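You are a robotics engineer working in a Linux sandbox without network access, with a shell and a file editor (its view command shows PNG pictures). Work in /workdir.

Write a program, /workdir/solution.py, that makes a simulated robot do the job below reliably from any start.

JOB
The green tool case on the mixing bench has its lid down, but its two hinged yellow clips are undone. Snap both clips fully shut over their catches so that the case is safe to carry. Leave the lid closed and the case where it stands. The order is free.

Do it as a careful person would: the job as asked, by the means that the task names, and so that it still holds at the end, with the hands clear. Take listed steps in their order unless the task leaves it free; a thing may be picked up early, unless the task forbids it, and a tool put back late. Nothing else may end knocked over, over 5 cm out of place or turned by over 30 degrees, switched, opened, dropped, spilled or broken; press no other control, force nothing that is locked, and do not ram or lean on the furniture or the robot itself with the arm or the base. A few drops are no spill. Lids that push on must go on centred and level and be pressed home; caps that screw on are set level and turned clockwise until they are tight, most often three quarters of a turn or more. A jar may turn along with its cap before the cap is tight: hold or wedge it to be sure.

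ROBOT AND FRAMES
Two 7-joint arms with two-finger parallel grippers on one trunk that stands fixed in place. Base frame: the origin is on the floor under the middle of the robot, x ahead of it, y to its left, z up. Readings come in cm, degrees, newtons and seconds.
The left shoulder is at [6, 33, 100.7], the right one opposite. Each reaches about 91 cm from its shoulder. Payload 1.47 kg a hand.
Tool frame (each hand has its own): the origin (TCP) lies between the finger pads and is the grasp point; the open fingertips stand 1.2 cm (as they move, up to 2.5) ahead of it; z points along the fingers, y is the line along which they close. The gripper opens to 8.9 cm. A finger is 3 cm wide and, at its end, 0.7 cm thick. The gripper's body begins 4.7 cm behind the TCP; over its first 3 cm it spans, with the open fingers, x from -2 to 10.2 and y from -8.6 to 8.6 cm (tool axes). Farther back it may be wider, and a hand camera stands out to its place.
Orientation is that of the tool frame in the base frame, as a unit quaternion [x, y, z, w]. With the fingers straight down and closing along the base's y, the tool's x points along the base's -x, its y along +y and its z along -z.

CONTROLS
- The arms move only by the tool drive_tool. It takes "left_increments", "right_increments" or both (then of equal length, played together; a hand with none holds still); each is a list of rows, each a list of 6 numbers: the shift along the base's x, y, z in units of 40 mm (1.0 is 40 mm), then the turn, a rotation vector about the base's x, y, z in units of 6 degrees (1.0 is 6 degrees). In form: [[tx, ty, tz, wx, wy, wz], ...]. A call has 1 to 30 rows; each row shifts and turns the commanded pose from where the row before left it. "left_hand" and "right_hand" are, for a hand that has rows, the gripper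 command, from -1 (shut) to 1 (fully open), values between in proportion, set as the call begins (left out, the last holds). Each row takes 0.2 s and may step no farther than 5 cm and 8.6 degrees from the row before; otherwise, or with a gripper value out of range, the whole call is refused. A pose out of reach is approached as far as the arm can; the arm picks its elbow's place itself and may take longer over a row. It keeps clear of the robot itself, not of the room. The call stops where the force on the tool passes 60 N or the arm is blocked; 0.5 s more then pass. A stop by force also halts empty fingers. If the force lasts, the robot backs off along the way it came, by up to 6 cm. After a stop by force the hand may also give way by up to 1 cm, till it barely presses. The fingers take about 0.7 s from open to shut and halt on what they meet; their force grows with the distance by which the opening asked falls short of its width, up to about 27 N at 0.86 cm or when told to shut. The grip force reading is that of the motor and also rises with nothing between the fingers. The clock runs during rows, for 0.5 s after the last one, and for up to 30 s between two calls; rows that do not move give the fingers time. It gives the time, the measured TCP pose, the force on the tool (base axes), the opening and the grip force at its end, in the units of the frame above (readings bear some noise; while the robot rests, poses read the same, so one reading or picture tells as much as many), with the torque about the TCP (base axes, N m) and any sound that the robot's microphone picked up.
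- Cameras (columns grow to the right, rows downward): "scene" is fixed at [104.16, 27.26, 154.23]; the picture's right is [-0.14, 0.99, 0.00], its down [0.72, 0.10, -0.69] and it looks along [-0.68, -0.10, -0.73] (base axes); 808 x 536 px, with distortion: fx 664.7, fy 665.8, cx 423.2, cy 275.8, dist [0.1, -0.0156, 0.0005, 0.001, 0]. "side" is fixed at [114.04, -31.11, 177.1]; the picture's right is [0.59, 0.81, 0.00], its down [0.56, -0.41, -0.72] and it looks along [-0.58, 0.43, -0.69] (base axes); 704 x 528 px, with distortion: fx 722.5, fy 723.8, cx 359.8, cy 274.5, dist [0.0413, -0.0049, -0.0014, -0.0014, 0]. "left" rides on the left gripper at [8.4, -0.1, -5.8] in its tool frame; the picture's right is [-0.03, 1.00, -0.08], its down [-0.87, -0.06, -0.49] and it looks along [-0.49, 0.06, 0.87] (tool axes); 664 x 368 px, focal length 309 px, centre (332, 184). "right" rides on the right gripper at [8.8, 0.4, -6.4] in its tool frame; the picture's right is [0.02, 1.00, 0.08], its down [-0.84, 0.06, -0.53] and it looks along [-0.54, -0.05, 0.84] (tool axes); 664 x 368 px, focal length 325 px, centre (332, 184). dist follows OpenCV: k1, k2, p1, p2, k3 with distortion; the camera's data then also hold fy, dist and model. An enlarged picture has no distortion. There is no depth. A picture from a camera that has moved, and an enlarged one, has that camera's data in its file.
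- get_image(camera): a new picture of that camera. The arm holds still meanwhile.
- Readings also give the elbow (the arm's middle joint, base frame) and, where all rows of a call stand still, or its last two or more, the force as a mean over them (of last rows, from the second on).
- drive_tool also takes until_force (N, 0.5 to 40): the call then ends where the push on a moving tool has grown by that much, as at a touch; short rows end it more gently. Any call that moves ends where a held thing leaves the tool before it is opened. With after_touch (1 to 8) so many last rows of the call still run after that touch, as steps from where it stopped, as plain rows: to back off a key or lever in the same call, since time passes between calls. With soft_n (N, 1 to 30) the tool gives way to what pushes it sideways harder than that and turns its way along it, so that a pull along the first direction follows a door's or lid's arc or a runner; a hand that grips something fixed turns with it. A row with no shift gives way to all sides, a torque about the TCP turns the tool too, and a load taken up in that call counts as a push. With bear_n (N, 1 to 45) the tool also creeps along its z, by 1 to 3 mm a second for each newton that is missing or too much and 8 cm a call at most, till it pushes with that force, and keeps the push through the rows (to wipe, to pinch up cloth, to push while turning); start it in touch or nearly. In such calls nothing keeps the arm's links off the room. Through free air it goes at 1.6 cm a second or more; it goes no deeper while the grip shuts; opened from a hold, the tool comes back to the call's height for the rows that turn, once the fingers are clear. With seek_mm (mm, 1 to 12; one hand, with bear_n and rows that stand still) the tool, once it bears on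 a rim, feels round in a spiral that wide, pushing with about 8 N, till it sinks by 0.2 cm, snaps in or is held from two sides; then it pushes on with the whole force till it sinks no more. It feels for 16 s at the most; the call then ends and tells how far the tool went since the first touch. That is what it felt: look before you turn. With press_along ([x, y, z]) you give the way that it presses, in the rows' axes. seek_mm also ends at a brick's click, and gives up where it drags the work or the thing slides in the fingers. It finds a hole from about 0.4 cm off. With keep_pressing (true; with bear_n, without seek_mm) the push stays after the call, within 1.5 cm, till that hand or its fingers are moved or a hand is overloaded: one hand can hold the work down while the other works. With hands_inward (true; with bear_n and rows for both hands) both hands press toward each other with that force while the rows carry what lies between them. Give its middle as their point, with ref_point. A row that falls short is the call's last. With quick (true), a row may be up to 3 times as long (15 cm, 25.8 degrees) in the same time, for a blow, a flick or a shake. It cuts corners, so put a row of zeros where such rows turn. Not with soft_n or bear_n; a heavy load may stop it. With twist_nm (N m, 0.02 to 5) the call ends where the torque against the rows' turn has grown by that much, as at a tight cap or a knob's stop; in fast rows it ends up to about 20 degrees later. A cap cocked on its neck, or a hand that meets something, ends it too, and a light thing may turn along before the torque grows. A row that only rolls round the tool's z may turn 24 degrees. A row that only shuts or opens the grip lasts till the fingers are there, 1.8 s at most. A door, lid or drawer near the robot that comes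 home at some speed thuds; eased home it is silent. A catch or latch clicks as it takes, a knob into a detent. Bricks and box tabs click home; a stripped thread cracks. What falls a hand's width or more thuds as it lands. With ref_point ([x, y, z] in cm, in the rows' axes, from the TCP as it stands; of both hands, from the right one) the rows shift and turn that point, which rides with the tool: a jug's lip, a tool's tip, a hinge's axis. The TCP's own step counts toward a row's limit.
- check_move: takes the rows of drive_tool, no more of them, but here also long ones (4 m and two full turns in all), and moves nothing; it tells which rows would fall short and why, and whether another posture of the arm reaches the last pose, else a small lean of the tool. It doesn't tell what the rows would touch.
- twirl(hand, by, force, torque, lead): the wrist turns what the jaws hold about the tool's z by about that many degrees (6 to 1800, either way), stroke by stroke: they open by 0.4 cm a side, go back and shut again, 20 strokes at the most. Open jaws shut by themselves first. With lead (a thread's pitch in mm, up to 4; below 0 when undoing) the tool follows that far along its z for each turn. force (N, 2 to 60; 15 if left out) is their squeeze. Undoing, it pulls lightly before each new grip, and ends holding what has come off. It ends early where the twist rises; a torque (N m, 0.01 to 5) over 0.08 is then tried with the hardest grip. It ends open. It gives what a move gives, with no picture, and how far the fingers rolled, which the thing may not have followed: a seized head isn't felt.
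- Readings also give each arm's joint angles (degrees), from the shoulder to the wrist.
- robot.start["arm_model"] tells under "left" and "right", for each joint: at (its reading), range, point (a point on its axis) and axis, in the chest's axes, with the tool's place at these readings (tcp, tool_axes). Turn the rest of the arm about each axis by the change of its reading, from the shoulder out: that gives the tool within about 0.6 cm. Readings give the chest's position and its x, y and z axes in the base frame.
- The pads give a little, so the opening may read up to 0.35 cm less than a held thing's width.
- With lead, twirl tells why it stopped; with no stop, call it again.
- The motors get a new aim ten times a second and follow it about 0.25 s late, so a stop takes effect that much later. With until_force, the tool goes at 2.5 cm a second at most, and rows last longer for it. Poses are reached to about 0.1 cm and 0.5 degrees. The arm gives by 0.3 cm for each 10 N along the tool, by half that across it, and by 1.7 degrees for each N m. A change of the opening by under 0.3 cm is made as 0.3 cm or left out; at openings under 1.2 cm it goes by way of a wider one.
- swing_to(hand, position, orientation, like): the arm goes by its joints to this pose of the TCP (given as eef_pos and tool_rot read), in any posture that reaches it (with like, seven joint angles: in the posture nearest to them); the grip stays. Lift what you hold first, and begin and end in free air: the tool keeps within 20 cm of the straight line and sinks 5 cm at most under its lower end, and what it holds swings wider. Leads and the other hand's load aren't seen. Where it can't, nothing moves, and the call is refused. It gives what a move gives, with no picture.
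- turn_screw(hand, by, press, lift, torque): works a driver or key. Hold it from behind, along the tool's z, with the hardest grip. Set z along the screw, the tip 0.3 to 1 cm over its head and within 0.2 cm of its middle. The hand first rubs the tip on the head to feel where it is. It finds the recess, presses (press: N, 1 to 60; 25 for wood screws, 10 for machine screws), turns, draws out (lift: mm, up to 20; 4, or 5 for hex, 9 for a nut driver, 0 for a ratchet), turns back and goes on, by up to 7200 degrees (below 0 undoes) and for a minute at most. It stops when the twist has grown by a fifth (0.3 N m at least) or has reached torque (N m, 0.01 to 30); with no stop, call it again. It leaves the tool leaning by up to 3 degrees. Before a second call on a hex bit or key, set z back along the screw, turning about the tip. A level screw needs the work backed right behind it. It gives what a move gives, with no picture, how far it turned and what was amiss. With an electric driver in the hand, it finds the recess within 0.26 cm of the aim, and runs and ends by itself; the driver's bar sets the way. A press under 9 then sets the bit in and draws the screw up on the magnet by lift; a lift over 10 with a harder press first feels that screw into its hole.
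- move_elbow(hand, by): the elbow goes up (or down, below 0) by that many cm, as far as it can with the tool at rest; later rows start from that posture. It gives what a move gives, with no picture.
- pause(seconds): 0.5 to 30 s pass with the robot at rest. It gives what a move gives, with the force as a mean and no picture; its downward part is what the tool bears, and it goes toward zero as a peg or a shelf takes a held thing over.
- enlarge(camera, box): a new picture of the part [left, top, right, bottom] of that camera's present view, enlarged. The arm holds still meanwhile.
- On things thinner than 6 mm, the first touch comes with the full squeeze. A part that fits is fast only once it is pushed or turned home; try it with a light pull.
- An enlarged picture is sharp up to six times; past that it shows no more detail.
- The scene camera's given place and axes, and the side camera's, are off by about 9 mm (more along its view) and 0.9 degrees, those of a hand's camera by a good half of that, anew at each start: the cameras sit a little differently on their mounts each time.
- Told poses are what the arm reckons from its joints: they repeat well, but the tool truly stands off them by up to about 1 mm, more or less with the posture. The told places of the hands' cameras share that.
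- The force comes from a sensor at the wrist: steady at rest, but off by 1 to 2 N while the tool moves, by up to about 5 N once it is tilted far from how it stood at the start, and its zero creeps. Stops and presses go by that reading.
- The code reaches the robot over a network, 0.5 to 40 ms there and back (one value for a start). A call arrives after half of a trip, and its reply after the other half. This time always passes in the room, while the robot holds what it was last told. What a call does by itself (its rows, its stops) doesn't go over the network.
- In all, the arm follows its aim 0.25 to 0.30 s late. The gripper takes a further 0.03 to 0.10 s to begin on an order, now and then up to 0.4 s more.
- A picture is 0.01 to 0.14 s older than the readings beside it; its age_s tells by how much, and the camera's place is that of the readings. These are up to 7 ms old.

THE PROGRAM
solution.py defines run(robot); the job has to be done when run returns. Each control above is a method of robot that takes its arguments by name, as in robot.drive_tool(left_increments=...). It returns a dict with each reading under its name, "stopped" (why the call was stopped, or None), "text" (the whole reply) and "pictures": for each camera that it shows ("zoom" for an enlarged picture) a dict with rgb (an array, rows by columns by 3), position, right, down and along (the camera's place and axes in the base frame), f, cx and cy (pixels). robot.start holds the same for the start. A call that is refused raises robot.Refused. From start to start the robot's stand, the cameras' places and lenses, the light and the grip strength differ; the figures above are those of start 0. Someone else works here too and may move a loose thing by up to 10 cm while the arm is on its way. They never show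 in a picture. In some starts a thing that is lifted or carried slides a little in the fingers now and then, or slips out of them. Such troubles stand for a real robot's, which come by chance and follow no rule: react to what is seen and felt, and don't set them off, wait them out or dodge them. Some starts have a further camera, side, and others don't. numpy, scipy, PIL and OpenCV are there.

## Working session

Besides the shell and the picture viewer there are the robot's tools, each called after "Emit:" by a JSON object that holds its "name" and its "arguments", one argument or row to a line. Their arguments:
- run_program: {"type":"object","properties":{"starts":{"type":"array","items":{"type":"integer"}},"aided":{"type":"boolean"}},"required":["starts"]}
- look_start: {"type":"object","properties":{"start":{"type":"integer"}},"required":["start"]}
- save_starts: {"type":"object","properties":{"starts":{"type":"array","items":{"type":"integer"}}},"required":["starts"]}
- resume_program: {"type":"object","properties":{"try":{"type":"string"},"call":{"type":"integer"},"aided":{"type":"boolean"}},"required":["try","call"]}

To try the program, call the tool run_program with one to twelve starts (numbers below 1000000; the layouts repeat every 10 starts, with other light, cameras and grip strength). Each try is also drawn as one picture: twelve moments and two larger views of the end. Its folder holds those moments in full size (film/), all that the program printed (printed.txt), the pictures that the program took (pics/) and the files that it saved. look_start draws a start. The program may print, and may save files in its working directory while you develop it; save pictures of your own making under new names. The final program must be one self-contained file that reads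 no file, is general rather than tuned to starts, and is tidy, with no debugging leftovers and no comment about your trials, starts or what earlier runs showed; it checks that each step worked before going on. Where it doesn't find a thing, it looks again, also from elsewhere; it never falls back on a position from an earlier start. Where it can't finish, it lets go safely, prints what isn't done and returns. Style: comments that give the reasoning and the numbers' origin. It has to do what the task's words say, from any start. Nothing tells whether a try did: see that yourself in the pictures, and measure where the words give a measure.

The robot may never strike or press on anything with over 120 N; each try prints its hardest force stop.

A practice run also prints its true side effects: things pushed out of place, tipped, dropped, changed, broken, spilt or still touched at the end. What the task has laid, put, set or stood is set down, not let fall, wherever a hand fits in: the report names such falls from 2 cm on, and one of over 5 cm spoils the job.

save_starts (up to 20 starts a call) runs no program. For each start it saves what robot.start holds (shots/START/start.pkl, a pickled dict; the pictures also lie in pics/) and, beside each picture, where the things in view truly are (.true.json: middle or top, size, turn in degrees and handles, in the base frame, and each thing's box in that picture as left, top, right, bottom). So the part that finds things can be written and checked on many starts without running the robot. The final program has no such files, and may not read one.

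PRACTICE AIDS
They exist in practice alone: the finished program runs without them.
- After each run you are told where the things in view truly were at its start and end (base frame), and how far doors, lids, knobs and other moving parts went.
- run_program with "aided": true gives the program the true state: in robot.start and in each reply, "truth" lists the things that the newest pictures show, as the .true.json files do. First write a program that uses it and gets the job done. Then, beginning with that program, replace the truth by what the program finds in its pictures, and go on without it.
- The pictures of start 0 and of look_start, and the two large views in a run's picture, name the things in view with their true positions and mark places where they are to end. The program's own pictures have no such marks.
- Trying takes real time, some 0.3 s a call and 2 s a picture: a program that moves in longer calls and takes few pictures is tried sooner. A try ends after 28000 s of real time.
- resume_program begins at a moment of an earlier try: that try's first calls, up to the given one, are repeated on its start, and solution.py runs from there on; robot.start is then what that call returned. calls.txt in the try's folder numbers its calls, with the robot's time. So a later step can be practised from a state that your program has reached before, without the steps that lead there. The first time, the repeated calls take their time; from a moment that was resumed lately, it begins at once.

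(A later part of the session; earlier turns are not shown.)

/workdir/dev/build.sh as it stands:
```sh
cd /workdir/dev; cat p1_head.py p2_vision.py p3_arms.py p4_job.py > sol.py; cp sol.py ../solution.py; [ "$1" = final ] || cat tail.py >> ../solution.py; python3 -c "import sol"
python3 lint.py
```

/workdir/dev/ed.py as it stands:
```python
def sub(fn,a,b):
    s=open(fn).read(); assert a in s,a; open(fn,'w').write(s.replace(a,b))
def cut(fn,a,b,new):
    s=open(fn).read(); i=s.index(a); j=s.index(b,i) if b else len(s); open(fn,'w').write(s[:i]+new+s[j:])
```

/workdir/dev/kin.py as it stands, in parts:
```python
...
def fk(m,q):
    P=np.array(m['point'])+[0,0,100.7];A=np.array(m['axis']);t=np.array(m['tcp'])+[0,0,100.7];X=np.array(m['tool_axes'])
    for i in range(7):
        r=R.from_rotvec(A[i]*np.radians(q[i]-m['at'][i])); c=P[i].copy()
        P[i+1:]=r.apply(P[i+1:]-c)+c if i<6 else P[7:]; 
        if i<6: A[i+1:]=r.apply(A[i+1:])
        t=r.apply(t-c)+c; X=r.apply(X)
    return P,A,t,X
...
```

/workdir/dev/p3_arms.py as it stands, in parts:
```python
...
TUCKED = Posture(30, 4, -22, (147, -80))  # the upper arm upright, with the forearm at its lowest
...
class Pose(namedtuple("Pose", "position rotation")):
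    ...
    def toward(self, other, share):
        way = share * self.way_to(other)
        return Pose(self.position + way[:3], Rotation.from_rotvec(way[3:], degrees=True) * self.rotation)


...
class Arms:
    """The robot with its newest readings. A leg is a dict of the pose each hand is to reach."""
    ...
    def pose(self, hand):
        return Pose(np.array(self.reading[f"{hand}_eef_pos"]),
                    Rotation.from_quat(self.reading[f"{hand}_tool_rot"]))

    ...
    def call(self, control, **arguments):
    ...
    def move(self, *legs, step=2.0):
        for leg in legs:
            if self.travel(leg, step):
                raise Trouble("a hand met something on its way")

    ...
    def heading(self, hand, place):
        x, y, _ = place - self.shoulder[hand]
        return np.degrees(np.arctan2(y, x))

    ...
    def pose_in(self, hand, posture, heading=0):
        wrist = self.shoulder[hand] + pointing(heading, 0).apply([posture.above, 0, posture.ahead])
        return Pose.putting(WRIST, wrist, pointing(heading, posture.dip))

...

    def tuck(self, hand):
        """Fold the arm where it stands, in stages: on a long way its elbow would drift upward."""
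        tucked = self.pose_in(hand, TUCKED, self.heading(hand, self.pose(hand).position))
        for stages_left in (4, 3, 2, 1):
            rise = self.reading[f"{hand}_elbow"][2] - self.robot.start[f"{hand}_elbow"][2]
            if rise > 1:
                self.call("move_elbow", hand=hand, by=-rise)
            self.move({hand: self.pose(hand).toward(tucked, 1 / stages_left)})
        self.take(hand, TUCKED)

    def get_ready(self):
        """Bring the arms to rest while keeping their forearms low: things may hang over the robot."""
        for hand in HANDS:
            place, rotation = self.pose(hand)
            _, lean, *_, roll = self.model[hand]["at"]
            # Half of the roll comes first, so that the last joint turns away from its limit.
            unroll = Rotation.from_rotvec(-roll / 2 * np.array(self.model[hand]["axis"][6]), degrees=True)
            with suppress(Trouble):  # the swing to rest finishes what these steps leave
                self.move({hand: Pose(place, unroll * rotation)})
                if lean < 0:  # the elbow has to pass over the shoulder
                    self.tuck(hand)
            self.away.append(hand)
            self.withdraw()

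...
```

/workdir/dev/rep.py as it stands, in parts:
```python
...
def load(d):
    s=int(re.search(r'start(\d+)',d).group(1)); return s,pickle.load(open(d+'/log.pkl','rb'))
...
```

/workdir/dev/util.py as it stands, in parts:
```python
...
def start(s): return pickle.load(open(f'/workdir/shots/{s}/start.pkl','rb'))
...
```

Emit:
{"name": "run_program", "arguments": {
  "starts": [0,40,35],
  "aided": true
}}

```text
start 0: the program ran to its end; ended at 253 s after 139 calls; force stops 0; side effects: none; picture: runs/028_start0/film.png
truly, at the start (base frame, cm): tiler's case left latch middle [55.6, 23.4, 91.1], turned to 80.0 degrees (shut 0.0, open 80.0); tiler's case right latch middle [75.3, 18.0, 91.1], turned to 80.0 degrees (shut 0.0, open 80.0); mixing scale tare button middle [41.3, 54.1, 87.9], slid to -0.0 (shut 0.0, open 0.2); tiler's case lid middle [69.2, 34.4, 95.5], turned to -0.0 degrees (shut 0.0, open 105.0); mixing scale middle [40.0, 64.2, 86.9], turned -25.0 degrees; tiler's case middle [69.3, 34.6, 89.4], turned -15.0 degrees
truly, at the end (base frame, cm): tiler's case left latch middle [56.1, 25.1, 92.6], turned to 0.0 degrees (shut 0.0, open 80.0); tiler's case right latch middle [75.3, 18.0, 91.1], turned to 80.0 degrees (shut 0.0, open 80.0); tiler's case lid middle [69.2, 34.3, 95.5], turned to -0.0 degrees (shut 0.0, open 105.0); tiler's case middle [69.3, 34.5, 89.4], turned -15.0 degrees; paint pot middle [87.0, 53.5, 91.5], turned 30.0 degrees; orange sponge middle [98.0, 40.6, 88.0]; primer pot middle [72.7, 61.2, 91.0], turned 14.0 degrees
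truly, parts that move: tiler's case left latch turns from 0 (shut) to 80 (open) degrees: 80 at the start, -0 to 80 on the way, 0 at the end; tiler's case right latch turns from 0 (shut) to 80 (open) degrees: 80 at the start, 80 to 80 on the way, 80 at the end; mixing scale tare button slides from 0 (shut) to 2 (open) mm: -0 at the start, -0 to -0 on the way, -0 at the end; tiler's case lid turns from 0 (shut) to 105 (open) degrees: -0 at the start, -0 to -0 on the way, -0 at the end
[the right forearm leant on something, up to 111 N] ['tuck', 'get_ready']
[the right forearm leant on something, up to 35 N] ['tuck', 'get_ready']
[the right forearm leant on something, up to 83 N] ['withdraw', 'get_ready']
[the right forearm leant on something, up to 70 N] ['withdraw', 'get_ready']
[the right forearm leant on something, up to 43 N] ['look_down_on', 'find_case']
[the right forearm leant on something, up to 8 N] ['move', 'touch_lid', 'w']
[the right forearm leant on something, up to 7 N] ['feel', 'touch_lid', 'w']
[the right forearm leant on something, up to 7 N] ['feel', 'touch_lid', 'w']
[the right forearm leant on something, up to 8 N] ['move', 'withdraw', 'find_case']
[the right forearm leant on something, up to 11 N] ['withdraw', 'find_case']
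[the right forearm leant on something, up to 10 N] ['choose_stances', 'w', 'shut_by_squeezing']
The left clip: the right arm is hemmed in.
[the right forearm leant on something, up to 5 N] ['choose_stances', 'w', 'shut_by_squeezing']
The left clip: the right arm is hemmed in.
[the right forearm leant on something, up to 10 N] ['shut_by_twisting', 'shut']
The left clip: a finger slipped on the lid.
[the right forearm leant on something, up to 5 N] ['choose_stances', 'w', 'shut_by_squeezing']
The left clip: the right arm is hemmed in.
[the right forearm leant on something, up to 9 N] ['shut_by_twisting', 'shut']
The right clip: the right arm is hemmed in.
[the right forearm leant on something, up to 4 N] ['choose_stances', 'w', 'shut_by_squeezing']
The right clip: the right arm is hemmed in.
The right clip: no hand can stand over it.
The right clip: the right arm is hemmed in.
The right clip: no hand can stand over it.
The right clip: no hand can stand over it.
The left clip is shut.
NOT DONE: the right clip isn't shut.

start 40: the program ran to its end; ended at 310 s after 166 calls; force stops 0; side effects: none; picture: runs/028_start40/film.png
truly, at the start (base frame, cm): tiler's case left latch middle [55.6, 23.4, 91.1], turned to 80.0 degrees (shut 0.0, open 80.0); tiler's case right latch middle [75.3, 18.0, 91.1], turned to 80.0 degrees (shut 0.0, open 80.0); mixing scale tare button middle [41.3, 54.1, 87.9], slid to -0.0 (shut 0.0, open 0.2); tiler's case lid middle [69.2, 34.4, 95.5], turned to -0.0 degrees (shut 0.0, open 105.0); tiler's case middle [69.3, 34.6, 89.4], turned -15.0 degrees; mixing scale middle [40.0, 64.2, 86.9], turned -25.0 degrees
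truly, at the end (base frame, cm): tiler's case left latch middle [56.1, 25.1, 92.6], turned to 0.0 degrees (shut 0.0, open 80.0); tiler's case right latch middle [75.3, 18.0, 91.1], turned to 80.0 degrees (shut 0.0, open 80.0); tiler's case lid middle [69.2, 34.4, 95.5], turned to -0.0 degrees (shut 0.0, open 105.0); tiler's case middle [69.3, 34.6, 89.4], turned -15.0 degrees; paint pot middle [87.0, 53.5, 91.5], turned 30.0 degrees; orange sponge middle [98.0, 40.6, 88.0]; primer pot middle [72.7, 61.2, 91.0], turned 14.0 degrees
truly, parts that move: tiler's case left latch turns from 0 (shut) to 80 (open) degrees: 80 at the start, -0 to 80 on the way, 0 at the end; tiler's case right latch turns from 0 (shut) to 80 (open) degrees: 80 at the start, 80 to 80 on the way, 80 at the end; mixing scale tare button slides from 0 (shut) to 2 (open) mm: -0 at the start, -0 to -0 on the way, -0 at the end; tiler's case lid turns from 0 (shut) to 105 (open) degrees: -0 at the start, -0 to -0 on the way, -0 at the end
[the right forearm leant on something, up to 81 N] ['tuck', 'get_ready']
[the right forearm leant on something, up to 83 N] ['withdraw', 'get_ready']
[the right forearm leant on something, up to 35 N] ['withdraw', 'get_ready']
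The left clip: the right arm is hemmed in.
The left clip: the right arm is hemmed in.
[the right forearm leant on something, up to 8 N] ['shut_by_twisting', 'shut']
The left clip: a finger slipped on the lid.
The left clip: the right arm is hemmed in.
The left clip: a finger slipped on the lid.
The right clip: the right arm is hemmed in.
The right clip: the right arm is hemmed in.
The right clip: no hand can stand over it.
The right clip: the right arm is hemmed in.
The right clip: no hand can stand over it.
The right clip: no hand can stand over it.
The left clip is shut.
NOT DONE: the right clip isn't shut.

start 35: the program ran to its end; ended at 211 s after 126 calls; force stops 0; side effects: none; picture: runs/028_start35/film.png
truly, at the start (base frame, cm): tiler's case left latch middle [62.8, 9.7, 90.6], turned to 80.0 degrees (shut 0.0, open 80.0); tiler's case right latch middle [74.8, -6.8, 90.6], turned to 80.0 degrees (shut 0.0, open 80.0); mixing scale tare button middle [42.2, 34.8, 87.4], slid to -0.0 (shut 0.0, open 0.2); mixing scale middle [52.0, 37.8, 86.4], turned -105.0 degrees
truly, at the end (base frame, cm): tiler's case left latch middle [64.1, 10.7, 92.1], turned to 0.0 degrees (shut 0.0, open 80.0); tiler's case right latch middle [76.2, -5.7, 92.1], turned to 0.0 degrees (shut 0.0, open 80.0); primer pot middle [88.5, 41.0, 90.5], turned 14.0 degrees; plaster pot middle [74.5, 47.6, 90.0], turned 74.0 degrees; tiler's case lid middle [80.1, 9.8, 94.9], turned to -0.0 degrees (shut 0.0, open 105.0); paint pot middle [100.1, 27.0, 91.0], turned 58.0 degrees; tiler's case middle [80.3, 9.9, 88.9], turned -54.0 degrees; mixing scale middle [52.0, 37.8, 86.4], turned -105.0 degrees; paddle mixer plug middle [73.0, 73.3, 105.5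], turned -49.0 degrees; mixing scale tare button middle [42.2, 34.8, 87.4], slid to -0.0 (shut 0.0, open 0.2)
truly, parts that move: tiler's case left latch turns from 0 (shut) to 80 (open) degrees: 80 at the start, 0 to 80 on the way, 0 at the end; tiler's case right latch turns from 0 (shut) to 80 (open) degrees: 80 at the start, -0 to 80 on the way, 0 at the end; mixing scale tare button slides from 0 (shut) to 2 (open) mm: -0 at the start, -0 to -0 on the way, -0 at the end; tiler's case lid turns from 0 (shut) to 105 (open) degrees: -0 at the start, -0 to -0 on the way, -0 at the end
The left clip is shut.
The right clip is shut.
```

```bash
cd /workdir/dev; cat > gr.py <<'E'
import sys,pickle,numpy as np
from kin import fk
f=lambda v,k=0:' '.join('%.*f'%(k,x) for x in np.ravel(v))
for d in sys.argv[2:]:
    L=pickle.load(open(d+'/log.pkl','rb')); k=0; print('==',d); h=sys.argv[1]; m=L[0]['out']['arm_model'][h]
    for e in L:
        if 'kw' not in e: continue
        k+=1; r=e['out']; kw=e['kw']
        if 'get_ready' in e['stack'] and (kw.get('hand')==h or h+'_increments' in kw):
            q=r[h+'_joint angles']; P,A,t,X=fk(m,q); a=A[4]*np.sign(A[4]@(P[4]-P[3]))
            print(k,e['kind'][:6],f(kw.get('by',[])),'J',f(q),'elbow',f(r[h+'_elbow']),'knee',f(P[4]-34.25*a),'wrist',f(P[4]),[x[-5:] for x in r if 'leant' in x],bool(r['stopped']))
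E
python3 gr.py right ../runs/028_start{0,40,35}
```

```text
== ../runs/028_start0
9 drive_  J 141 -44 -66 100 -40 99 -55 elbow 24 -41 123 knee 29 -43 129 wrist 37 -10 134 [] False
10 move_e -3 J 147 -53 -64 99 -47 105 -50 elbow 27 -41 120 knee 32 -43 125 wrist 38 -11 134 [] False
11 drive_  J 131 -70 -53 118 -54 80 -34 elbow 26 -50 114 knee 32 -53 118 wrist 37 -21 130 [] False
12 drive_  J 120 -84 -55 136 -74 51 -14 elbow 24 -56 107 knee 31 -58 110 wrist 35 -26 121 [] False
13 drive_  J 121 -94 -64 143 -124 34 32 elbow 25 -56 101 knee 32 -57 103 wrist 34 -25 114 [] False
14 drive_  J 135 -116 -68 148 -176 50 61 elbow 29 -49 90 knee 36 -48 90 wrist 32 -20 109 [] False
15 swing_  J 55 -48 -29 148 -72 -27 26 elbow -3 -50 124 knee 1 -51 131 wrist 26 -29 123 ['111 N'] True
16 move_e -6 J 76 -61 -22 158 8 -15 -51 elbow 2 -56 119 knee 5 -56 127 wrist 18 -25 121 [' 35 N'] False
17 swing_  J 65 -50 -19 151 12 -14 -47 elbow -1 -51 124 knee 2 -51 131 wrist 21 -23 123 [' 83 N'] True
18 move_e -6 J 67 -50 -18 151 21 -15 -56 elbow -0 -51 123 knee 2 -51 131 wrist 20 -23 124 [' 70 N'] True
== ../runs/028_start40
9 drive_  J 132 -39 -61 97 -34 102 -59 elbow 20 -42 125 knee 24 -45 131 wrist 36 -14 138 [] False
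10 move_e -3 J 141 -50 -58 96 -43 109 -52 elbow 25 -42 122 knee 30 -45 127 wrist 37 -14 138 [] False
11 drive_  J 126 -67 -49 115 -50 83 -36 elbow 24 -51 115 knee 30 -55 120 wrist 36 -24 133 [] False
12 drive_  J 116 -83 -52 135 -69 52 -15 elbow 22 -57 108 knee 28 -60 112 wrist 34 -28 123 [] False
13 drive_  J 116 -91 -62 143 -122 32 34 elbow 23 -57 103 knee 30 -59 106 wrist 35 -27 115 [] False
14 drive_  J 132 -116 -68 148 -175 50 61 elbow 28 -50 90 knee 36 -50 90 wrist 33 -21 109 [] False
15 swing_  J 56 -49 -29 147 -76 -24 28 elbow -2 -50 124 knee 1 -51 131 wrist 26 -30 124 [' 81 N'] True
16 move_e -6 J 70 -58 -29 156 -32 -14 -17 elbow 1 -55 120 knee 4 -56 127 wrist 22 -27 121 [] False
17 swing_  J 60 -48 -25 150 -28 -14 -15 elbow -1 -50 124 knee 2 -51 131 wrist 24 -26 123 [' 83 N'] True
18 move_e -6 J 67 -50 -18 151 20 -13 -57 elbow -0 -52 123 knee 2 -51 131 wrist 20 -23 124 [' 35 N'] True
== ../runs/028_start35
9 drive_  J 28 -22 4 120 1 81 -76 elbow 1 -36 130 knee 1 -35 138 wrist 30 -17 132 [] False
10 drive_  J 29 -34 -4 133 18 58 -77 elbow -4 -39 128 knee -3 -39 136 wrist 27 -24 130 [] False
11 drive_  J 38 -42 -10 147 43 27 -84 elbow -6 -43 126 knee -3 -43 133 wrist 24 -25 124 [] False
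12 drive_  J 108 -64 -46 154 47 -41 -99 elbow 17 -55 117 knee 22 -55 123 wrist 23 -21 119 [] False
13 drive_  J 142 -75 -72 148 -0 -81 -83 elbow 31 -46 110 knee 38 -44 113 wrist 25 -12 111 [] False
14 swing_  J 8 1 -9 148 -0 -80 0 elbow 11 -33 130 knee 18 -33 134 wrist 36 -33 105 [] False
15 swing_  J -0 14 0 109 -1 -13 1 elbow 18 -33 128 knee 22 -33 134 wrist 51 -33 116 [] False
```

```bash
cd /workdir/dev; sed -n 12,15p ../runs/028_start0/calls.txt; sh build.sh final; cat >> ../solution.py <<'E'

def run(robot):
    h='right'
    for i in range(7):
        r=robot.move_elbow(hand=h,by=8)
        print(np.round(r[h+'_joint angles']).astype(int).tolist(),np.round(r[h+'_elbow']),[k for k in r if 'leant' in k],r['stopped'])
E
```

```text
12 25.2 s drive_tool
13 27.1 s drive_tool
14 29.1 s drive_tool
15 31.9 s swing_to
```

Emit:
{"name": "resume_program", "arguments": {
  "try": "028_start0",
  "call": 14
}}

```text
start 0: the program ran to its end; ended at 35 s after 7 calls; force stops 0; side effects: none; picture: runs/029_start0/film.png
truly, at the start (base frame, cm): tiler's case left latch middle [55.6, 23.4, 91.1], turned to 80.0 degrees (shut 0.0, open 80.0); tiler's case right latch middle [75.3, 18.0, 91.1], turned to 80.0 degrees (shut 0.0, open 80.0); mixing scale tare button middle [41.3, 54.1, 87.9], slid to -0.0 (shut 0.0, open 0.2); tiler's case lid middle [69.2, 34.4, 95.5], turned to -0.0 degrees (shut 0.0, open 105.0); mixing scale middle [40.0, 64.2, 86.9], turned -25.0 degrees; tiler's case middle [69.3, 34.6, 89.4], turned -15.0 degrees
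truly, at the end (base frame, cm): tiler's case left latch middle [55.6, 23.4, 91.1], turned to 80.0 degrees (shut 0.0, open 80.0); tiler's case right latch middle [75.3, 18.0, 91.1], turned to 80.0 degrees (shut 0.0, open 80.0); tiler's case lid middle [69.2, 34.4, 95.5], turned to -0.0 degrees (shut 0.0, open 105.0); tiler's case middle [69.3, 34.6, 89.4], turned -15.0 degrees; paint pot middle [87.0, 53.5, 91.5], turned 30.0 degrees; orange sponge middle [98.0, 40.6, 88.0]; primer pot middle [72.7, 61.2, 91.0], turned 14.0 degrees
truly, parts that move: tiler's case left latch turns from 0 (shut) to 80 (open) degrees: 80 at the start, 80 to 80 on the way, 80 at the end; tiler's case right latch turns from 0 (shut) to 80 (open) degrees: 80 at the start, 80 to 80 on the way, 80 at the end; mixing scale tare button slides from 0 (shut) to 2 (open) mm: -0 at the start, -0 to -0 on the way, -0 at the end; tiler's case lid turns from 0 (shut) to 105 (open) degrees: -0 at the start, -0 to -0 on the way, -0 at the end
[134, -112, -68, 148, -176, 50, 65] [ 29. -50.  91.] [] None
[134, -112, -68, 148, -176, 50, 65] [ 29. -50.  91.] [] None
[134, -112, -68, 148, -176, 50, 65] [ 29. -50.  91.] [] None
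[134, -112, -68, 148, -176, 50, 65] [ 29. -50.  91.] [] None
[134, -112, -68, 148, -176, 50, 65] [ 29. -50.  91.] [] None
[134, -112, -68, 148, -176, 50, 65] [ 29. -50.  91.] [] None
[134, -112, -68, 148, -176, 50, 65] [ 29. -50.  91.] [] None
```

```bash
cd /workdir/dev; python3 - <<'E'
from ed import *
cut('p3_arms.py','    def tuck(self','    def get_ready(self','''    def tuck(self, hand):
        """Draw the wrist down and in with the elbow kept at its height; only then raise the upper arm."""
        tucked = self.pose_in(hand, TUCKED, self.heading(hand, self.pose(hand).position))
        for stages_left in range(5, 0, -1):
            sunk = self.robot.start[f"{hand}_elbow"][2] - self.reading[f"{hand}_elbow"][2]
            if abs(sunk) > 1:
                self.call("move_elbow", hand=hand, by=sunk)
            self.move({hand: self.pose(hand).toward(tucked, 1 / stages_left)})
        self.call("move_elbow", hand=hand, by=30)

''')
E
sh build.sh; cat >> ../solution.py <<'E'
def _run(robot): Arms(robot).get_ready()
E
```

```text
(no output)
```

Emit:
{"name": "run_program", "arguments": {
  "starts": [0,40,35],
  "aided": true
}}

```text
start 0: the program ran to its end; ended at 43 s after 24 calls; force stops 0; side effects: none; picture: runs/030_start0/film.png
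truly, at the start (base frame, cm): tiler's case left latch middle [55.6, 23.4, 91.1], turned to 80.0 degrees (shut 0.0, open 80.0); tiler's case right latch middle [75.3, 18.0, 91.1], turned to 80.0 degrees (shut 0.0, open 80.0); mixing scale tare button middle [41.3, 54.1, 87.9], slid to -0.0 (shut 0.0, open 0.2); tiler's case lid middle [69.2, 34.4, 95.5], turned to -0.0 degrees (shut 0.0, open 105.0); mixing scale middle [40.0, 64.2, 86.9], turned -25.0 degrees; tiler's case middle [69.3, 34.6, 89.4], turned -15.0 degrees
truly, at the end (base frame, cm): tiler's case left latch middle [55.6, 23.4, 91.1], turned to 80.0 degrees (shut 0.0, open 80.0); tiler's case right latch middle [75.3, 18.0, 91.1], turned to 80.0 degrees (shut 0.0, open 80.0); tiler's case lid middle [69.2, 34.4, 95.5], turned to -0.0 degrees (shut 0.0, open 105.0); tiler's case middle [69.3, 34.6, 89.4], turned -15.0 degrees; paint pot middle [87.0, 53.5, 91.5], turned 30.0 degrees; orange sponge middle [98.0, 40.6, 88.0]; primer pot middle [72.7, 61.2, 91.0], turned 14.0 degrees; mug middle [92.3, -13.1, 80.8], turned -42.0 degrees
truly, parts that move: tiler's case left latch turns from 0 (shut) to 80 (open) degrees: 80 at the start, 80 to 80 on the way, 80 at the end; tiler's case right latch turns from 0 (shut) to 80 (open) degrees: 80 at the start, 80 to 80 on the way, 80 at the end; mixing scale tare button slides from 0 (shut) to 2 (open) mm: -0 at the start, -0 to -0 on the way, -0 at the end; tiler's case lid turns from 0 (shut) to 105 (open) degrees: -0 at the start, -0 to -0 on the way, -0 at the end

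start 40: the program ran to its end; ended at 42 s after 23 calls; force stops 0; side effects: none; picture: runs/030_start40/film.png
truly, at the start (base frame, cm): tiler's case left latch middle [55.6, 23.4, 91.1], turned to 80.0 degrees (shut 0.0, open 80.0); tiler's case right latch middle [75.3, 18.0, 91.1], turned to 80.0 degrees (shut 0.0, open 80.0); mixing scale tare button middle [41.3, 54.1, 87.9], slid to -0.0 (shut 0.0, open 0.2); tiler's case lid middle [69.2, 34.4, 95.5], turned to -0.0 degrees (shut 0.0, open 105.0); tiler's case middle [69.3, 34.6, 89.4], turned -15.0 degrees; mixing scale middle [40.0, 64.2, 86.9], turned -25.0 degrees
truly, at the end (base frame, cm): tiler's case left latch middle [55.6, 23.4, 91.1], turned to 80.0 degrees (shut 0.0, open 80.0); tiler's case right latch middle [75.3, 18.0, 91.1], turned to 80.0 degrees (shut 0.0, open 80.0); tiler's case lid middle [69.2, 34.4, 95.5], turned to -0.0 degrees (shut 0.0, open 105.0); tiler's case middle [69.3, 34.6, 89.4], turned -15.0 degrees; paint pot middle [87.0, 53.5, 91.5], turned 30.0 degrees; orange sponge middle [98.0, 40.6, 88.0]; primer pot middle [72.7, 61.2, 91.0], turned 14.0 degrees; mug middle [92.3, -13.1, 80.8], turned -42.0 degrees
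truly, parts that move: tiler's case left latch turns from 0 (shut) to 80 (open) degrees: 80 at the start, 80 to 80 on the way, 80 at the end; tiler's case right latch turns from 0 (shut) to 80 (open) degrees: 80 at the start, 80 to 80 on the way, 80 at the end; mixing scale tare button slides from 0 (shut) to 2 (open) mm: -0 at the start, -0 to -0 on the way, -0 at the end; tiler's case lid turns from 0 (shut) to 105 (open) degrees: -0 at the start, -0 to -0 on the way, -0 at the end

start 35: the program ran to its end; ended at 43 s after 24 calls; force stops 0; side effects: none; picture: runs/030_start35/film.png
truly, at the start (base frame, cm): tiler's case left latch middle [62.8, 9.7, 90.6], turned to 80.0 degrees (shut 0.0, open 80.0); tiler's case right latch middle [74.8, -6.8, 90.6], turned to 80.0 degrees (shut 0.0, open 80.0); mixing scale tare button middle [42.2, 34.8, 87.4], slid to -0.0 (shut 0.0, open 0.2); mixing scale middle [52.0, 37.8, 86.4], turned -105.0 degrees
truly, at the end (base frame, cm): tiler's case left latch middle [62.8, 9.7, 90.6], turned to 80.0 degrees (shut 0.0, open 80.0); tiler's case right latch middle [74.8, -6.8, 90.6], turned to 80.0 degrees (shut 0.0, open 80.0); primer pot middle [88.5, 41.0, 90.5], turned 14.0 degrees; plaster pot middle [74.5, 47.6, 90.0], turned 74.0 degrees; tiler's case lid middle [80.2, 9.8, 94.9], turned to -0.0 degrees (shut 0.0, open 105.0); paint pot middle [100.1, 27.0, 91.0], turned 58.0 degrees; tiler's case middle [80.4, 9.9, 88.9], turned -54.0 degrees; mixing scale middle [52.0, 37.8, 86.4], turned -105.0 degrees; paddle mixer plug middle [73.0, 73.3, 105.5], turned -49.0 degrees; mixing scale tare button middle [42.2, 34.8, 87.4], slid to -0.0 (shut 0.0, open 0.2)
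truly, parts that move: tiler's case left latch turns from 0 (shut) to 80 (open) degrees: 80 at the start, 80 to 80 on the way, 80 at the end; tiler's case right latch turns from 0 (shut) to 80 (open) degrees: 80 at the start, 80 to 80 on the way, 80 at the end; mixing scale tare button slides from 0 (shut) to 2 (open) mm: -0 at the start, -0 to -0 on the way, -0 at the end; tiler's case lid turns from 0 (shut) to 105 (open) degrees: -0 at the start, -0 to -0 on the way, -0 at the end
```

```bash
cd /workdir/dev; python3 gr.py right ../runs/030_start{0,40,35};  python3 gr.py left ../runs/030_start{0,35}
```

```text
== ../runs/030_start0
13 drive_  J 142 -44 -67 100 -41 99 -55 elbow 24 -41 123 knee 29 -43 129 wrist 37 -10 134 [] False
14 move_e -3 J 147 -53 -64 99 -48 105 -50 elbow 27 -41 120 knee 33 -43 125 wrist 38 -11 134 [] False
15 drive_  J 134 -66 -54 113 -52 86 -38 elbow 27 -49 115 knee 32 -51 120 wrist 37 -19 131 [] False
16 move_e 5 J 125 -56 -56 115 -42 77 -44 elbow 23 -49 119 knee 28 -51 125 wrist 36 -19 131 [] False
17 drive_  J 115 -68 -55 130 -51 52 -31 elbow 21 -55 115 knee 26 -57 120 wrist 35 -24 125 [] False
18 move_e 5 J 105 -57 -53 132 -36 43 -41 elbow 16 -54 119 knee 21 -56 125 wrist 33 -24 125 [] False
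19 drive_  J 96 -53 -57 146 -43 4 -26 elbow 13 -54 121 knee 18 -55 126 wrist 31 -25 117 [] False
20 drive_  J 89 -27 -55 154 -26 -46 -18 elbow 10 -44 128 knee 16 -42 133 wrist 29 -20 110 [] False
21 move_e -8 J 115 -54 -58 155 14 -42 -70 elbow 19 -51 120 knee 25 -49 125 wrist 24 -17 113 [] False
22 drive_  J 146 -56 -78 148 1 -81 -62 elbow 29 -42 118 knee 34 -38 121 wrist 23 -9 109 [] False
23 move_e 30 J 137 -13 -90 148 0 -81 -14 elbow 14 -34 129 knee 20 -29 133 wrist 27 -11 105 [] False
24 swing_  J 1 14 -2 109 -4 -13 4 elbow 18 -33 128 knee 22 -33 134 wrist 51 -33 116 [] False
== ../runs/030_start40
12 drive_  J 132 -39 -61 97 -34 102 -59 elbow 20 -42 125 knee 24 -45 131 wrist 36 -14 138 [] False
13 move_e -3 J 141 -49 -59 96 -43 109 -52 elbow 25 -42 122 knee 29 -45 127 wrist 37 -14 138 [] False
14 drive_  J 129 -64 -50 111 -48 89 -39 elbow 25 -50 116 knee 30 -53 121 wrist 36 -22 135 [] False
15 move_e 5 J 114 -50 -51 113 -33 78 -50 elbow 18 -50 122 knee 22 -53 128 wrist 35 -22 135 [] False
16 drive_  J 104 -61 -50 130 -39 50 -37 elbow 16 -55 118 knee 20 -58 123 wrist 33 -27 128 [] False
17 move_e 4 J 94 -52 -47 132 -24 43 -48 elbow 11 -54 122 knee 15 -56 128 wrist 32 -26 128 [] False
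18 drive_  J 88 -53 -50 147 -26 6 -38 elbow 9 -54 121 knee 14 -55 127 wrist 30 -26 119 [] False
19 drive_  J 91 -36 -55 155 -17 -40 -31 elbow 11 -48 126 knee 16 -46 131 wrist 28 -21 111 [] False
20 move_e -4 J 104 -49 -56 156 6 -39 -59 elbow 15 -51 122 knee 21 -50 127 wrist 25 -19 113 [] False
21 drive_  J 140 -46 -81 148 -0 -81 -50 elbow 25 -42 122 knee 31 -39 125 wrist 25 -10 107 [] False
22 move_e 30 J 137 -8 -95 148 -0 -81 -8 elbow 13 -32 130 knee 18 -28 134 wrist 29 -13 105 [] False
23 swing_  J -0 14 -0 109 -4 -13 4 elbow 18 -33 128 knee 22 -33 134 wrist 51 -34 116 [] False
== ../runs/030_start35
13 drive_  J 28 -22 3 121 1 81 -76 elbow 1 -36 130 knee 1 -35 138 wrist 30 -17 132 [] False
14 drive_  J 28 -32 -3 131 15 63 -76 elbow -4 -38 128 knee -2 -38 136 wrist 28 -23 131 [] False
15 move_e 1 J 28 -32 -3 130 15 63 -76 elbow -4 -38 128 knee -2 -38 136 wrist 28 -23 131 [] False
16 drive_  J 32 -39 -7 142 31 41 -79 elbow -6 -41 127 knee -4 -41 134 wrist 26 -26 127 [] False
17 move_e 3 J 32 -39 -7 142 31 41 -79 elbow -6 -41 127 knee -4 -41 134 wrist 26 -26 127 [] False
18 drive_  J 54 -43 -17 150 60 8 -96 elbow -2 -47 125 knee 0 -47 133 wrist 24 -24 122 [] False
19 move_e 4 J 36 -40 -4 148 76 19 -106 elbow -6 -42 127 knee -4 -41 134 wrist 24 -23 124 [] False
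20 drive_  J 28 -36 1 145 142 26 -156 elbow -5 -39 128 knee -3 -38 135 wrist 25 -22 124 [] False
21 move_e 2 J 29 -36 1 145 142 26 -156 elbow -5 -39 128 knee -3 -38 135 wrist 25 -22 124 [] False
22 drive_  J -3 -35 32 148 176 49 -159 elbow -7 -30 127 knee -5 -26 134 wrist 25 -18 119 [] False
23 move_e 30 J -3 -35 32 148 176 49 -159 elbow -7 -30 127 knee -5 -26 134 wrist 25 -18 119 [] False
24 swing_  J -3 14 7 108 17 -13 -17 elbow 18 -33 128 knee 22 -33 134 wrist 51 -31 116 [] False
== ../runs/030_start0
1 drive_  J -40 -32 21 118 11 92 84 elbow -2 24 128 knee -1 23 136 wrist 31 35 137 [] False
2 move_e -2 J -60 -38 33 118 20 96 75 elbow 1 19 126 knee 2 16 134 wrist 31 34 137 [] False
3 drive_  J -55 -50 35 127 16 74 66 elbow -3 15 123 knee -2 12 130 wrist 28 28 134 [] False
4 move_e 3 J -36 -42 26 127 2 72 79 elbow -5 22 126 knee -5 20 133 wrist 28 29 134 [] False
5 drive_  J -35 -50 29 141 -7 45 76 elbow -9 20 123 knee -7 17 130 wrist 25 27 128 [] False
6 move_e 3 J -6 -42 10 139 -35 53 97 elbow -10 30 126 knee -9 30 133 wrist 25 29 129 [] False
7 drive_  J -19 -46 14 148 -65 24 109 elbow -10 26 125 knee -8 25 132 wrist 25 32 124 [] False
8 move_e 1 J -19 -46 14 148 -65 24 109 elbow -10 26 125 knee -8 25 132 wrist 25 32 124 [] False
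9 drive_  J -18 -38 11 145 -137 25 162 elbow -7 28 127 knee -5 27 134 wrist 28 33 124 [] False
10 drive_  J -3 -29 -4 148 -176 50 176 elbow -4 33 129 knee -0 33 136 wrist 30 36 119 [] False
11 move_e 30 J -3 -29 -4 148 -176 50 176 elbow -4 33 129 knee -0 33 136 wrist 30 36 119 [] False
12 swing_  J 3 14 -5 109 -12 -13 12 elbow 18 33 128 knee 22 33 134 wrist 51 35 116 [] False
== ../runs/030_start35
1 drive_  J 56 -30 -19 110 -10 98 -76 elbow 2 42 129 knee 2 44 136 wrist 28 23 141 [] False
2 move_e -1 J 68 -33 -26 110 -14 100 -70 elbow 4 45 128 knee 4 47 135 wrist 29 24 141 [] False
3 drive_  J 65 -44 -29 122 -10 77 -62 elbow 1 50 125 knee 2 52 132 wrist 28 31 137 [] False
4 move_e 3 J 37 -37 -14 122 7 76 -78 elbow -4 42 127 knee -4 44 135 wrist 27 29 138 [] False
5 drive_  J 37 -46 -17 137 19 49 -76 elbow -7 45 125 knee -6 46 132 wrist 25 31 131 [] False
6 move_e 3 J 31 -45 -13 137 24 51 -80 elbow -8 43 125 knee -7 44 133 wrist 25 31 131 [] False
7 drive_  J 45 -49 -18 150 47 16 -88 elbow -6 47 124 knee -4 48 131 wrist 23 28 124 [] False
8 move_e 4 J 21 -45 -2 146 70 30 -104 elbow -10 39 125 knee -8 39 133 wrist 23 27 126 [] False
9 drive_  J 21 -38 1 145 135 27 -151 elbow -7 38 127 knee -5 37 134 wrist 25 25 124 [] False
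10 drive_  J -13 -37 35 148 175 49 -156 elbow -7 27 127 knee -4 24 133 wrist 26 20 119 [] False
11 move_e 30 J -12 -37 35 148 175 49 -156 elbow -7 27 127 knee -4 24 133 wrist 26 20 119 [] False
12 swing_  J -3 14 8 108 20 -13 -20 elbow 18 33 128 knee 22 33 134 wrist 51 30 116 [] False
```

```bash
cd /workdir/dev; python3 - <<'E'
from ed import *
cut('p3_arms.py','    def tuck(self','    def get_ready(self','''    def tuck(self, hand):
        """Draw the wrist down and in with the elbow out to the side; only then raise the upper arm.

        Left to itself the elbow drifts up early, or so far down that the wrist winds into its
        limit. So it is kept 20 cm above the shoulder, two thirds of the most it can rise.
        """
        tucked = self.pose_in(hand, TUCKED, self.heading(hand, self.pose(hand).position))
        for stages_left in range(5, 0, -1):
            self.call("move_elbow", hand=hand, by=self.shoulder[hand][2] + 20 - self.reading[f"{hand}_elbow"][2])
            self.move({hand: self.pose(hand).toward(tucked, 1 / stages_left)})
        self.call("move_elbow", hand=hand, by=30)

''')
E
sh build.sh; cat >> ../solution.py <<'E'
def _run(robot): Arms(robot).get_ready()
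E
```

```text
(no output)
```

Emit:
{"name": "run_program", "arguments": {
  "starts": [40,35,7],
  "aided": true
}}

```text
start 40: the program ran to its end; ended at 45 s after 27 calls; force stops 0; side effects: none; picture: runs/031_start40/film.png
truly, at the start (base frame, cm): tiler's case left latch middle [55.6, 23.4, 91.1], turned to 80.0 degrees (shut 0.0, open 80.0); tiler's case right latch middle [75.3, 18.0, 91.1], turned to 80.0 degrees (shut 0.0, open 80.0); mixing scale tare button middle [41.3, 54.1, 87.9], slid to -0.0 (shut 0.0, open 0.2); tiler's case lid middle [69.2, 34.4, 95.5], turned to -0.0 degrees (shut 0.0, open 105.0); tiler's case middle [69.3, 34.6, 89.4], turned -15.0 degrees; mixing scale middle [40.0, 64.2, 86.9], turned -25.0 degrees
truly, at the end (base frame, cm): tiler's case left latch middle [55.6, 23.4, 91.1], turned to 80.0 degrees (shut 0.0, open 80.0); tiler's case right latch middle [75.3, 18.0, 91.1], turned to 80.0 degrees (shut 0.0, open 80.0); tiler's case lid middle [69.2, 34.4, 95.5], turned to -0.0 degrees (shut 0.0, open 105.0); tiler's case middle [69.3, 34.6, 89.4], turned -15.0 degrees; paint pot middle [87.0, 53.5, 91.5], turned 30.0 degrees; orange sponge middle [98.0, 40.6, 88.0]; primer pot middle [72.7, 61.2, 91.0], turned 14.0 degrees
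truly, parts that move: tiler's case left latch turns from 0 (shut) to 80 (open) degrees: 80 at the start, 80 to 80 on the way, 80 at the end; tiler's case right latch turns from 0 (shut) to 80 (open) degrees: 80 at the start, 80 to 80 on the way, 80 at the end; mixing scale tare button slides from 0 (shut) to 2 (open) mm: -0 at the start, -0 to -0 on the way, -0 at the end; tiler's case lid turns from 0 (shut) to 105 (open) degrees: -0 at the start, -0 to -0 on the way, -0 at the end
[the right forearm leant on something, up to 64 N] ['withdraw', 'get_ready', '_run']

start 35: the program ran to its end; ended at 46 s after 26 calls; force stops 0; side effects: none; picture: runs/031_start35/film.png
truly, at the start (base frame, cm): tiler's case left latch middle [62.8, 9.7, 90.6], turned to 80.0 degrees (shut 0.0, open 80.0); tiler's case right latch middle [74.8, -6.8, 90.6], turned to 80.0 degrees (shut 0.0, open 80.0); mixing scale tare button middle [42.2, 34.8, 87.4], slid to -0.0 (shut 0.0, open 0.2); mixing scale middle [52.0, 37.8, 86.4], turned -105.0 degrees
truly, at the end (base frame, cm): tiler's case left latch middle [62.8, 9.7, 90.6], turned to 80.0 degrees (shut 0.0, open 80.0); tiler's case right latch middle [74.8, -6.8, 90.6], turned to 80.0 degrees (shut 0.0, open 80.0); primer pot middle [88.5, 41.0, 90.5], turned 14.0 degrees; plaster pot middle [74.5, 47.6, 90.0], turned 74.0 degrees; tiler's case lid middle [80.2, 9.8, 94.9], turned to -0.0 degrees (shut 0.0, open 105.0); paint pot middle [100.1, 27.0, 91.0], turned 58.0 degrees; tiler's case middle [80.4, 9.9, 88.9], turned -54.0 degrees; mixing scale middle [52.0, 37.8, 86.4], turned -105.0 degrees; paddle mixer plug middle [73.0, 73.3, 105.5], turned -49.0 degrees; mixing scale tare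 button middle [42.2, 34.8, 87.4], slid to -0.0 (shut 0.0, open 0.2)
truly, parts that move: tiler's case left latch turns from 0 (shut) to 80 (open) degrees: 80 at the start, 80 to 80 on the way, 80 at the end; tiler's case right latch turns from 0 (shut) to 80 (open) degrees: 80 at the start, 80 to 80 on the way, 80 at the end; mixing scale tare button slides from 0 (shut) to 2 (open) mm: -0 at the start, -0 to -0 on the way, -0 at the end; tiler's case lid turns from 0 (shut) to 105 (open) degrees: -0 at the start, -0 to -0 on the way, -0 at the end

start 7: the program ran to its end; ended at 47 s after 26 calls; force stops 0; side effects: none; picture: runs/031_start7/film.png
truly, at the start (base frame, cm): tiler's case left latch middle [51.9, -11.7, 90.2], turned to 80.0 degrees (shut 0.0, open 80.0); tiler's case right latch middle [67.4, -24.9, 90.2], turned to 80.0 degrees (shut 0.0, open 80.0); mug middle [59.2, -60.9, 79.8], turned 16.0 degrees; mixing scale tare button middle [60.1, 22.6, 87.0], slid to -0.0 (shut 0.0, open 0.2); tiler's case lid middle [68.8, -7.5, 94.5], turned to -0.0 degrees (shut 0.0, open 105.0); tiler's case middle [68.9, -7.3, 88.4], turned -40.0 degrees; mixing scale middle [62.4, 32.6, 85.9], turned -45.0 degrees
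truly, at the end (base frame, cm): tiler's case left latch middle [51.9, -11.7, 90.2], turned to 80.0 degrees (shut 0.0, open 80.0); tiler's case right latch middle [67.4, -24.9, 90.2], turned to 80.0 degrees (shut 0.0, open 80.0); plaster pot middle [87.1, 28.9, 89.6], turned -24.0 degrees; mixing scale middle [62.4, 32.6, 85.9], turned -45.0 degrees; tiler's case lid middle [68.8, -7.5, 94.5], turned to -0.0 degrees (shut 0.0, open 105.0); mixing scale tare button middle [60.1, 22.6, 87.0], slid to -0.0 (shut 0.0, open 0.2); orange sponge middle [98.4, -22.0, 87.1]; primer pot middle [90.8, 9.3, 90.1], turned -53.0 degrees; tiler's case middle [68.9, -7.3, 88.4], turned -40.0 degrees; kettle lid middle [94.7, -66.0, 96.5], turned to -0.0 degrees (shut 0.0, open 82.0); paint pot middle [99.0, -7.8, 90.6], turned 19.0 degrees; kettle plug middle [111.5, -54.1, 97.0], turned -86.0 degrees
truly, parts that move: tiler's case left latch turns from 0 (shut) to 80 (open) degrees: 80 at the start, 80 to 80 on the way, 80 at the end; tiler's case right latch turns from 0 (shut) to 80 (open) degrees: 80 at the start, 80 to 80 on the way, 80 at the end; mixing scale tare button slides from 0 (shut) to 2 (open) mm: -0 at the start, -0 to -0 on the way, -0 at the end; tiler's case lid turns from 0 (shut) to 105 (open) degrees: -0 at the start, -0 to -0 on the way, -0 at the end; kettle lid turns from 0 (shut) to 82 (open) degrees: -0 at the start, -0 to -0 on the way, -0 at the end
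```

```bash
cd /workdir/dev; (python3 gr.py right ../runs/031_start{35,7};  python3 gr.py left ../runs/031_start{40,35,7}) | cut -d'k' -f1
```

```text
== ../runs/031_start35
14 drive_  J 28 -22 4 120 1 81 -76 elbow 1 -36 130 
15 move_e -9 J -52 -52 52 117 39 99 -114 elbow -4 -14 121 
16 drive_  J -48 -53 42 126 56 93 -110 elbow -6 -15 121 
17 move_e -1 J -51 -56 43 125 58 96 -112 elbow -5 -14 120 
18 drive_  J -47 -59 38 137 78 87 -108 elbow -7 -14 120 
19 move_e 1 J -44 -57 37 137 77 85 -108 elbow -8 -15 120 
20 drive_  J -39 -61 38 147 102 73 -107 elbow -10 -16 119 
21 move_e 2 J -34 -57 36 147 100 68 -108 elbow -11 -18 120 
22 drive_  J -30 -58 45 152 136 56 -115 elbow -12 -18 119 
23 move_e 2 J -26 -55 42 151 136 53 -119 elbow -12 -20 121 
24 drive_  J -31 -55 56 149 175 52 -130 elbow -11 -18 120 
25 move_e 30 J -23 -46 49 148 175 51 -141 elbow -10 -22 123 
26 swing_  J -2 14 6 109 16 -13 -16 elbow 18 -33 128 
== ../runs/031_start7
14 drive_  J -48 -15 32 114 8 80 83 elbow 6 -29 130 
15 move_e -9 J -105 -51 61 110 44 98 52 elbow 16 -14 121 
16 drive_  J -93 -65 54 122 48 80 41 elbow 12 -8 116 
17 move_e 5 J -84 -55 54 123 38 72 48 elbow 8 -10 120 
18 drive_  J -75 -65 54 136 45 46 36 elbow 4 -7 116 
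19 move_e 5 J -64 -53 50 138 25 38 50 elbow 0 -12 121 
20 drive_  J -59 -53 53 151 26 2 41 elbow -1 -12 121 
21 move_e -0 J -59 -53 53 151 26 2 41 elbow -1 -12 121 
22 drive_  J -67 -37 59 156 17 -42 34 elbow 4 -17 126 
23 move_e -5 J -79 -51 59 157 -5 -41 61 elbow 6 -11 121 
24 drive_  J -112 -49 80 148 -0 -81 54 elbow 19 -15 121 
25 move_e 30 J -106 -12 91 148 -0 -81 13 elbow 13 -28 129 
26 swing_  J 0 14 0 109 2 -13 -2 elbow 18 -33 128 
== ../runs/031_start40
1 drive_  J 31 -35 -16 126 -9 89 -86 elbow -4 41 127 
2 move_e -7 J 81 -55 -41 123 -33 102 -58 elbow 6 55 121 
3 drive_  J 74 -68 -40 130 -36 83 -48 elbow 2 59 115 
4 move_e 5 J 58 -56 -37 132 -22 74 -61 elbow -3 53 120 
5 drive_  J 53 -65 -41 144 -23 47 -53 elbow -6 55 117 
6 move_e 4 J 40 -57 -34 144 -4 44 -68 elbow -9 49 121 
7 drive_  J 44 -59 -39 156 2 9 -64 elbow -8 52 119 
8 move_e 2 J 42 -57 -35 156 17 9 -75 elbow -9 50 120 
9 drive_  J 76 -60 -53 160 17 -40 -75 elbow 4 57 118 
10 move_e 3 J 70 -54 -54 160 6 -39 -62 elbow 2 55 120 
11 drive_  J 109 -49 -80 148 -1 -81 -53 elbow 18 52 121 
12 move_e 30 J 105 -12 -92 148 -0 -81 -13 elbow 13 38 129 
13 swing_  J 2 14 -3 109 -5 -14 5 elbow 18 33 128 
== ../runs/031_start35
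1 drive_  J 56 -30 -19 110 -10 98 -75 elbow 2 42 129 
2 move_e -8 J 115 -55 -41 107 -37 116 -42 elbow 18 51 121 
3 drive_  J 108 -69 -37 118 -43 96 -32 elbow 17 57 115 
4 move_e 6 J 88 -55 -37 120 -27 83 -47 elbow 8 55 121 
5 drive_  J 81 -66 -40 136 -33 54 -37 elbow 5 58 116 
6 move_e 4 J 67 -57 -34 137 -14 48 -51 elbow -0 55 120 
7 drive_  J 64 -58 -39 152 -14 11 -44 elbow -1 55 120 
8 move_e 1 J 63 -57 -37 152 -6 10 -49 elbow -1 54 120 
9 drive_  J 80 -45 -49 159 -3 -37 -45 elbow 7 52 124 
10 move_e -3 J 90 -54 -49 158 16 -38 -66 elbow 10 55 121 
11 drive_  J 129 -52 -79 148 -0 -81 -56 elbow 24 47 120 
12 move_e 30 J 128 -3 -100 148 -0 -81 -3 elbow 12 32 130 
13 swing_  J 1 14 -2 109 -5 -13 5 elbow 18 33 128 
== ../runs/031_start7
1 drive_  J 33 -11 5 103 1 88 -71 elbow 6 33 130 
2 move_e -10 J -64 -53 58 99 46 109 -111 elbow 0 11 120 
3 drive_  J -57 -54 48 113 63 101 -106 elbow -3 13 121 
4 move_e 0 J -57 -54 48 113 62 101 -106 elbow -3 13 121 
5 drive_  J -51 -60 42 128 82 93 -103 elbow -6 13 119 
6 move_e 2 J -45 -56 41 129 79 87 -102 elbow -7 15 120 
7 drive_  J -39 -61 42 142 104 75 -102 elbow -10 15 118 
8 move_e 2 J -30 -55 39 142 100 66 -104 elbow -11 19 121 
9 drive_  J -26 -58 47 149 137 55 -113 elbow -13 19 119 
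10 move_e 1 J -24 -56 46 148 136 54 -115 elbow -13 20 120 
11 drive_  J -29 -60 59 148 175 52 -124 elbow -13 17 118 
12 move_e 30 J -20 -50 52 148 176 50 -137 elbow -12 22 122 
13 swing_  J -6 14 9 109 17 -13 -17 elbow 18 33 128 
```

```bash
cd /workdir/dev; python3 gr.py right ../runs/031_start40 | tail -6
```

```text
22 drive_  J 88 -33 -54 154 -22 -42 -25 elbow 10 -46 127 knee 15 -45 132 wrist 28 -21 111 [] False
23 move_e -6 J 108 -52 -55 155 12 -40 -66 elbow 17 -52 121 knee 22 -50 126 wrist 24 -19 114 [] False
24 drive_  J 141 -54 -78 148 0 -80 -58 elbow 27 -43 119 knee 33 -40 122 wrist 24 -10 108 [] False
25 move_e 30 J 141 -53 -78 148 0 -80 -57 elbow 27 -43 119 knee 33 -40 123 wrist 24 -10 108 [] False
26 swing_  J 106 -38 -58 138 2 -61 -45 elbow 15 -47 126 knee 20 -46 132 wrist 31 -17 119 [' 64 N'] True
27 move_e -6 J 122 -55 -58 138 9 -63 -71 elbow 22 -50 120 knee 27 -49 125 wrist 29 -16 121 [] False
```

```bash
cd /workdir/dev; python3 - <<'E'
import pickle
L=pickle.load(open('../runs/031_start40/log.pkl','rb'))
L=[e for e in L if 'kw' in e]
for i in (11,24): print([l for l in L[i]['out']['text'].split('\n') if not l.startswith(('left_','right_','truth','chest'))][:6])
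E
sh build.sh final; cat >> ../solution.py <<'E'

def run(robot):
    h='right'
    for by in (30,10,5,5,5,5):
        r=robot.move_elbow(hand=h,by=by)
        print(np.round(r[h+'_joint angles']).astype(int).tolist(),np.round(r[h+'_elbow']),[k for k in r if 'leant' in k],r['stopped'])
E
```

```text
['clock: 19.6', 'left hand out of reach, approached as far as the arm can: row 1']
['clock: 41.2', 'right hand out of reach, approached as far as the arm can: row 1']
```

Emit:
{"name": "resume_program", "arguments": {
  "try": "031_start40",
  "call": 24
}}

```text
start 40: the program ran to its end; ended at 49 s after 6 calls; force stops 0; side effects: none; picture: runs/032_start40/film.png
truly, at the start (base frame, cm): tiler's case left latch middle [55.6, 23.4, 91.1], turned to 80.0 degrees (shut 0.0, open 80.0); tiler's case right latch middle [75.3, 18.0, 91.1], turned to 80.0 degrees (shut 0.0, open 80.0); mixing scale tare button middle [41.3, 54.1, 87.9], slid to -0.0 (shut 0.0, open 0.2); tiler's case lid middle [69.2, 34.4, 95.5], turned to -0.0 degrees (shut 0.0, open 105.0); tiler's case middle [69.3, 34.6, 89.4], turned -15.0 degrees; mixing scale middle [40.0, 64.2, 86.9], turned -25.0 degrees
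truly, at the end (base frame, cm): tiler's case left latch middle [55.6, 23.4, 91.1], turned to 80.0 degrees (shut 0.0, open 80.0); tiler's case right latch middle [75.3, 18.0, 91.1], turned to 80.0 degrees (shut 0.0, open 80.0); tiler's case lid middle [69.2, 34.4, 95.5], turned to -0.0 degrees (shut 0.0, open 105.0); tiler's case middle [69.3, 34.6, 89.4], turned -15.0 degrees; paint pot middle [87.0, 53.5, 91.5], turned 30.0 degrees; orange sponge middle [98.0, 40.6, 88.0]; primer pot middle [72.7, 61.2, 91.0], turned 14.0 degrees
truly, parts that move: tiler's case left latch turns from 0 (shut) to 80 (open) degrees: 80 at the start, 80 to 80 on the way, 80 at the end; tiler's case right latch turns from 0 (shut) to 80 (open) degrees: 80 at the start, 80 to 80 on the way, 80 at the end; mixing scale tare button slides from 0 (shut) to 2 (open) mm: -0 at the start, -0 to -0 on the way, -0 at the end; tiler's case lid turns from 0 (shut) to 105 (open) degrees: -0 at the start, -0 to -0 on the way, -0 at the end
[141, -53, -78, 148, 0, -80, -57] [ 27. -43. 119.] [] None
[141, -52, -79, 148, 0, -80, -56] [ 26. -43. 120.] [] None
[141, -52, -79, 148, 0, -80, -56] [ 26. -43. 120.] [] None
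[140, -51, -79, 148, 0, -80, -56] [ 26. -43. 120.] [] None
[140, -51, -79, 148, 0, -80, -56] [ 26. -43. 120.] [] None
[140, -51, -79, 148, 0, -80, -56] [ 26. -43. 120.] [] None
```

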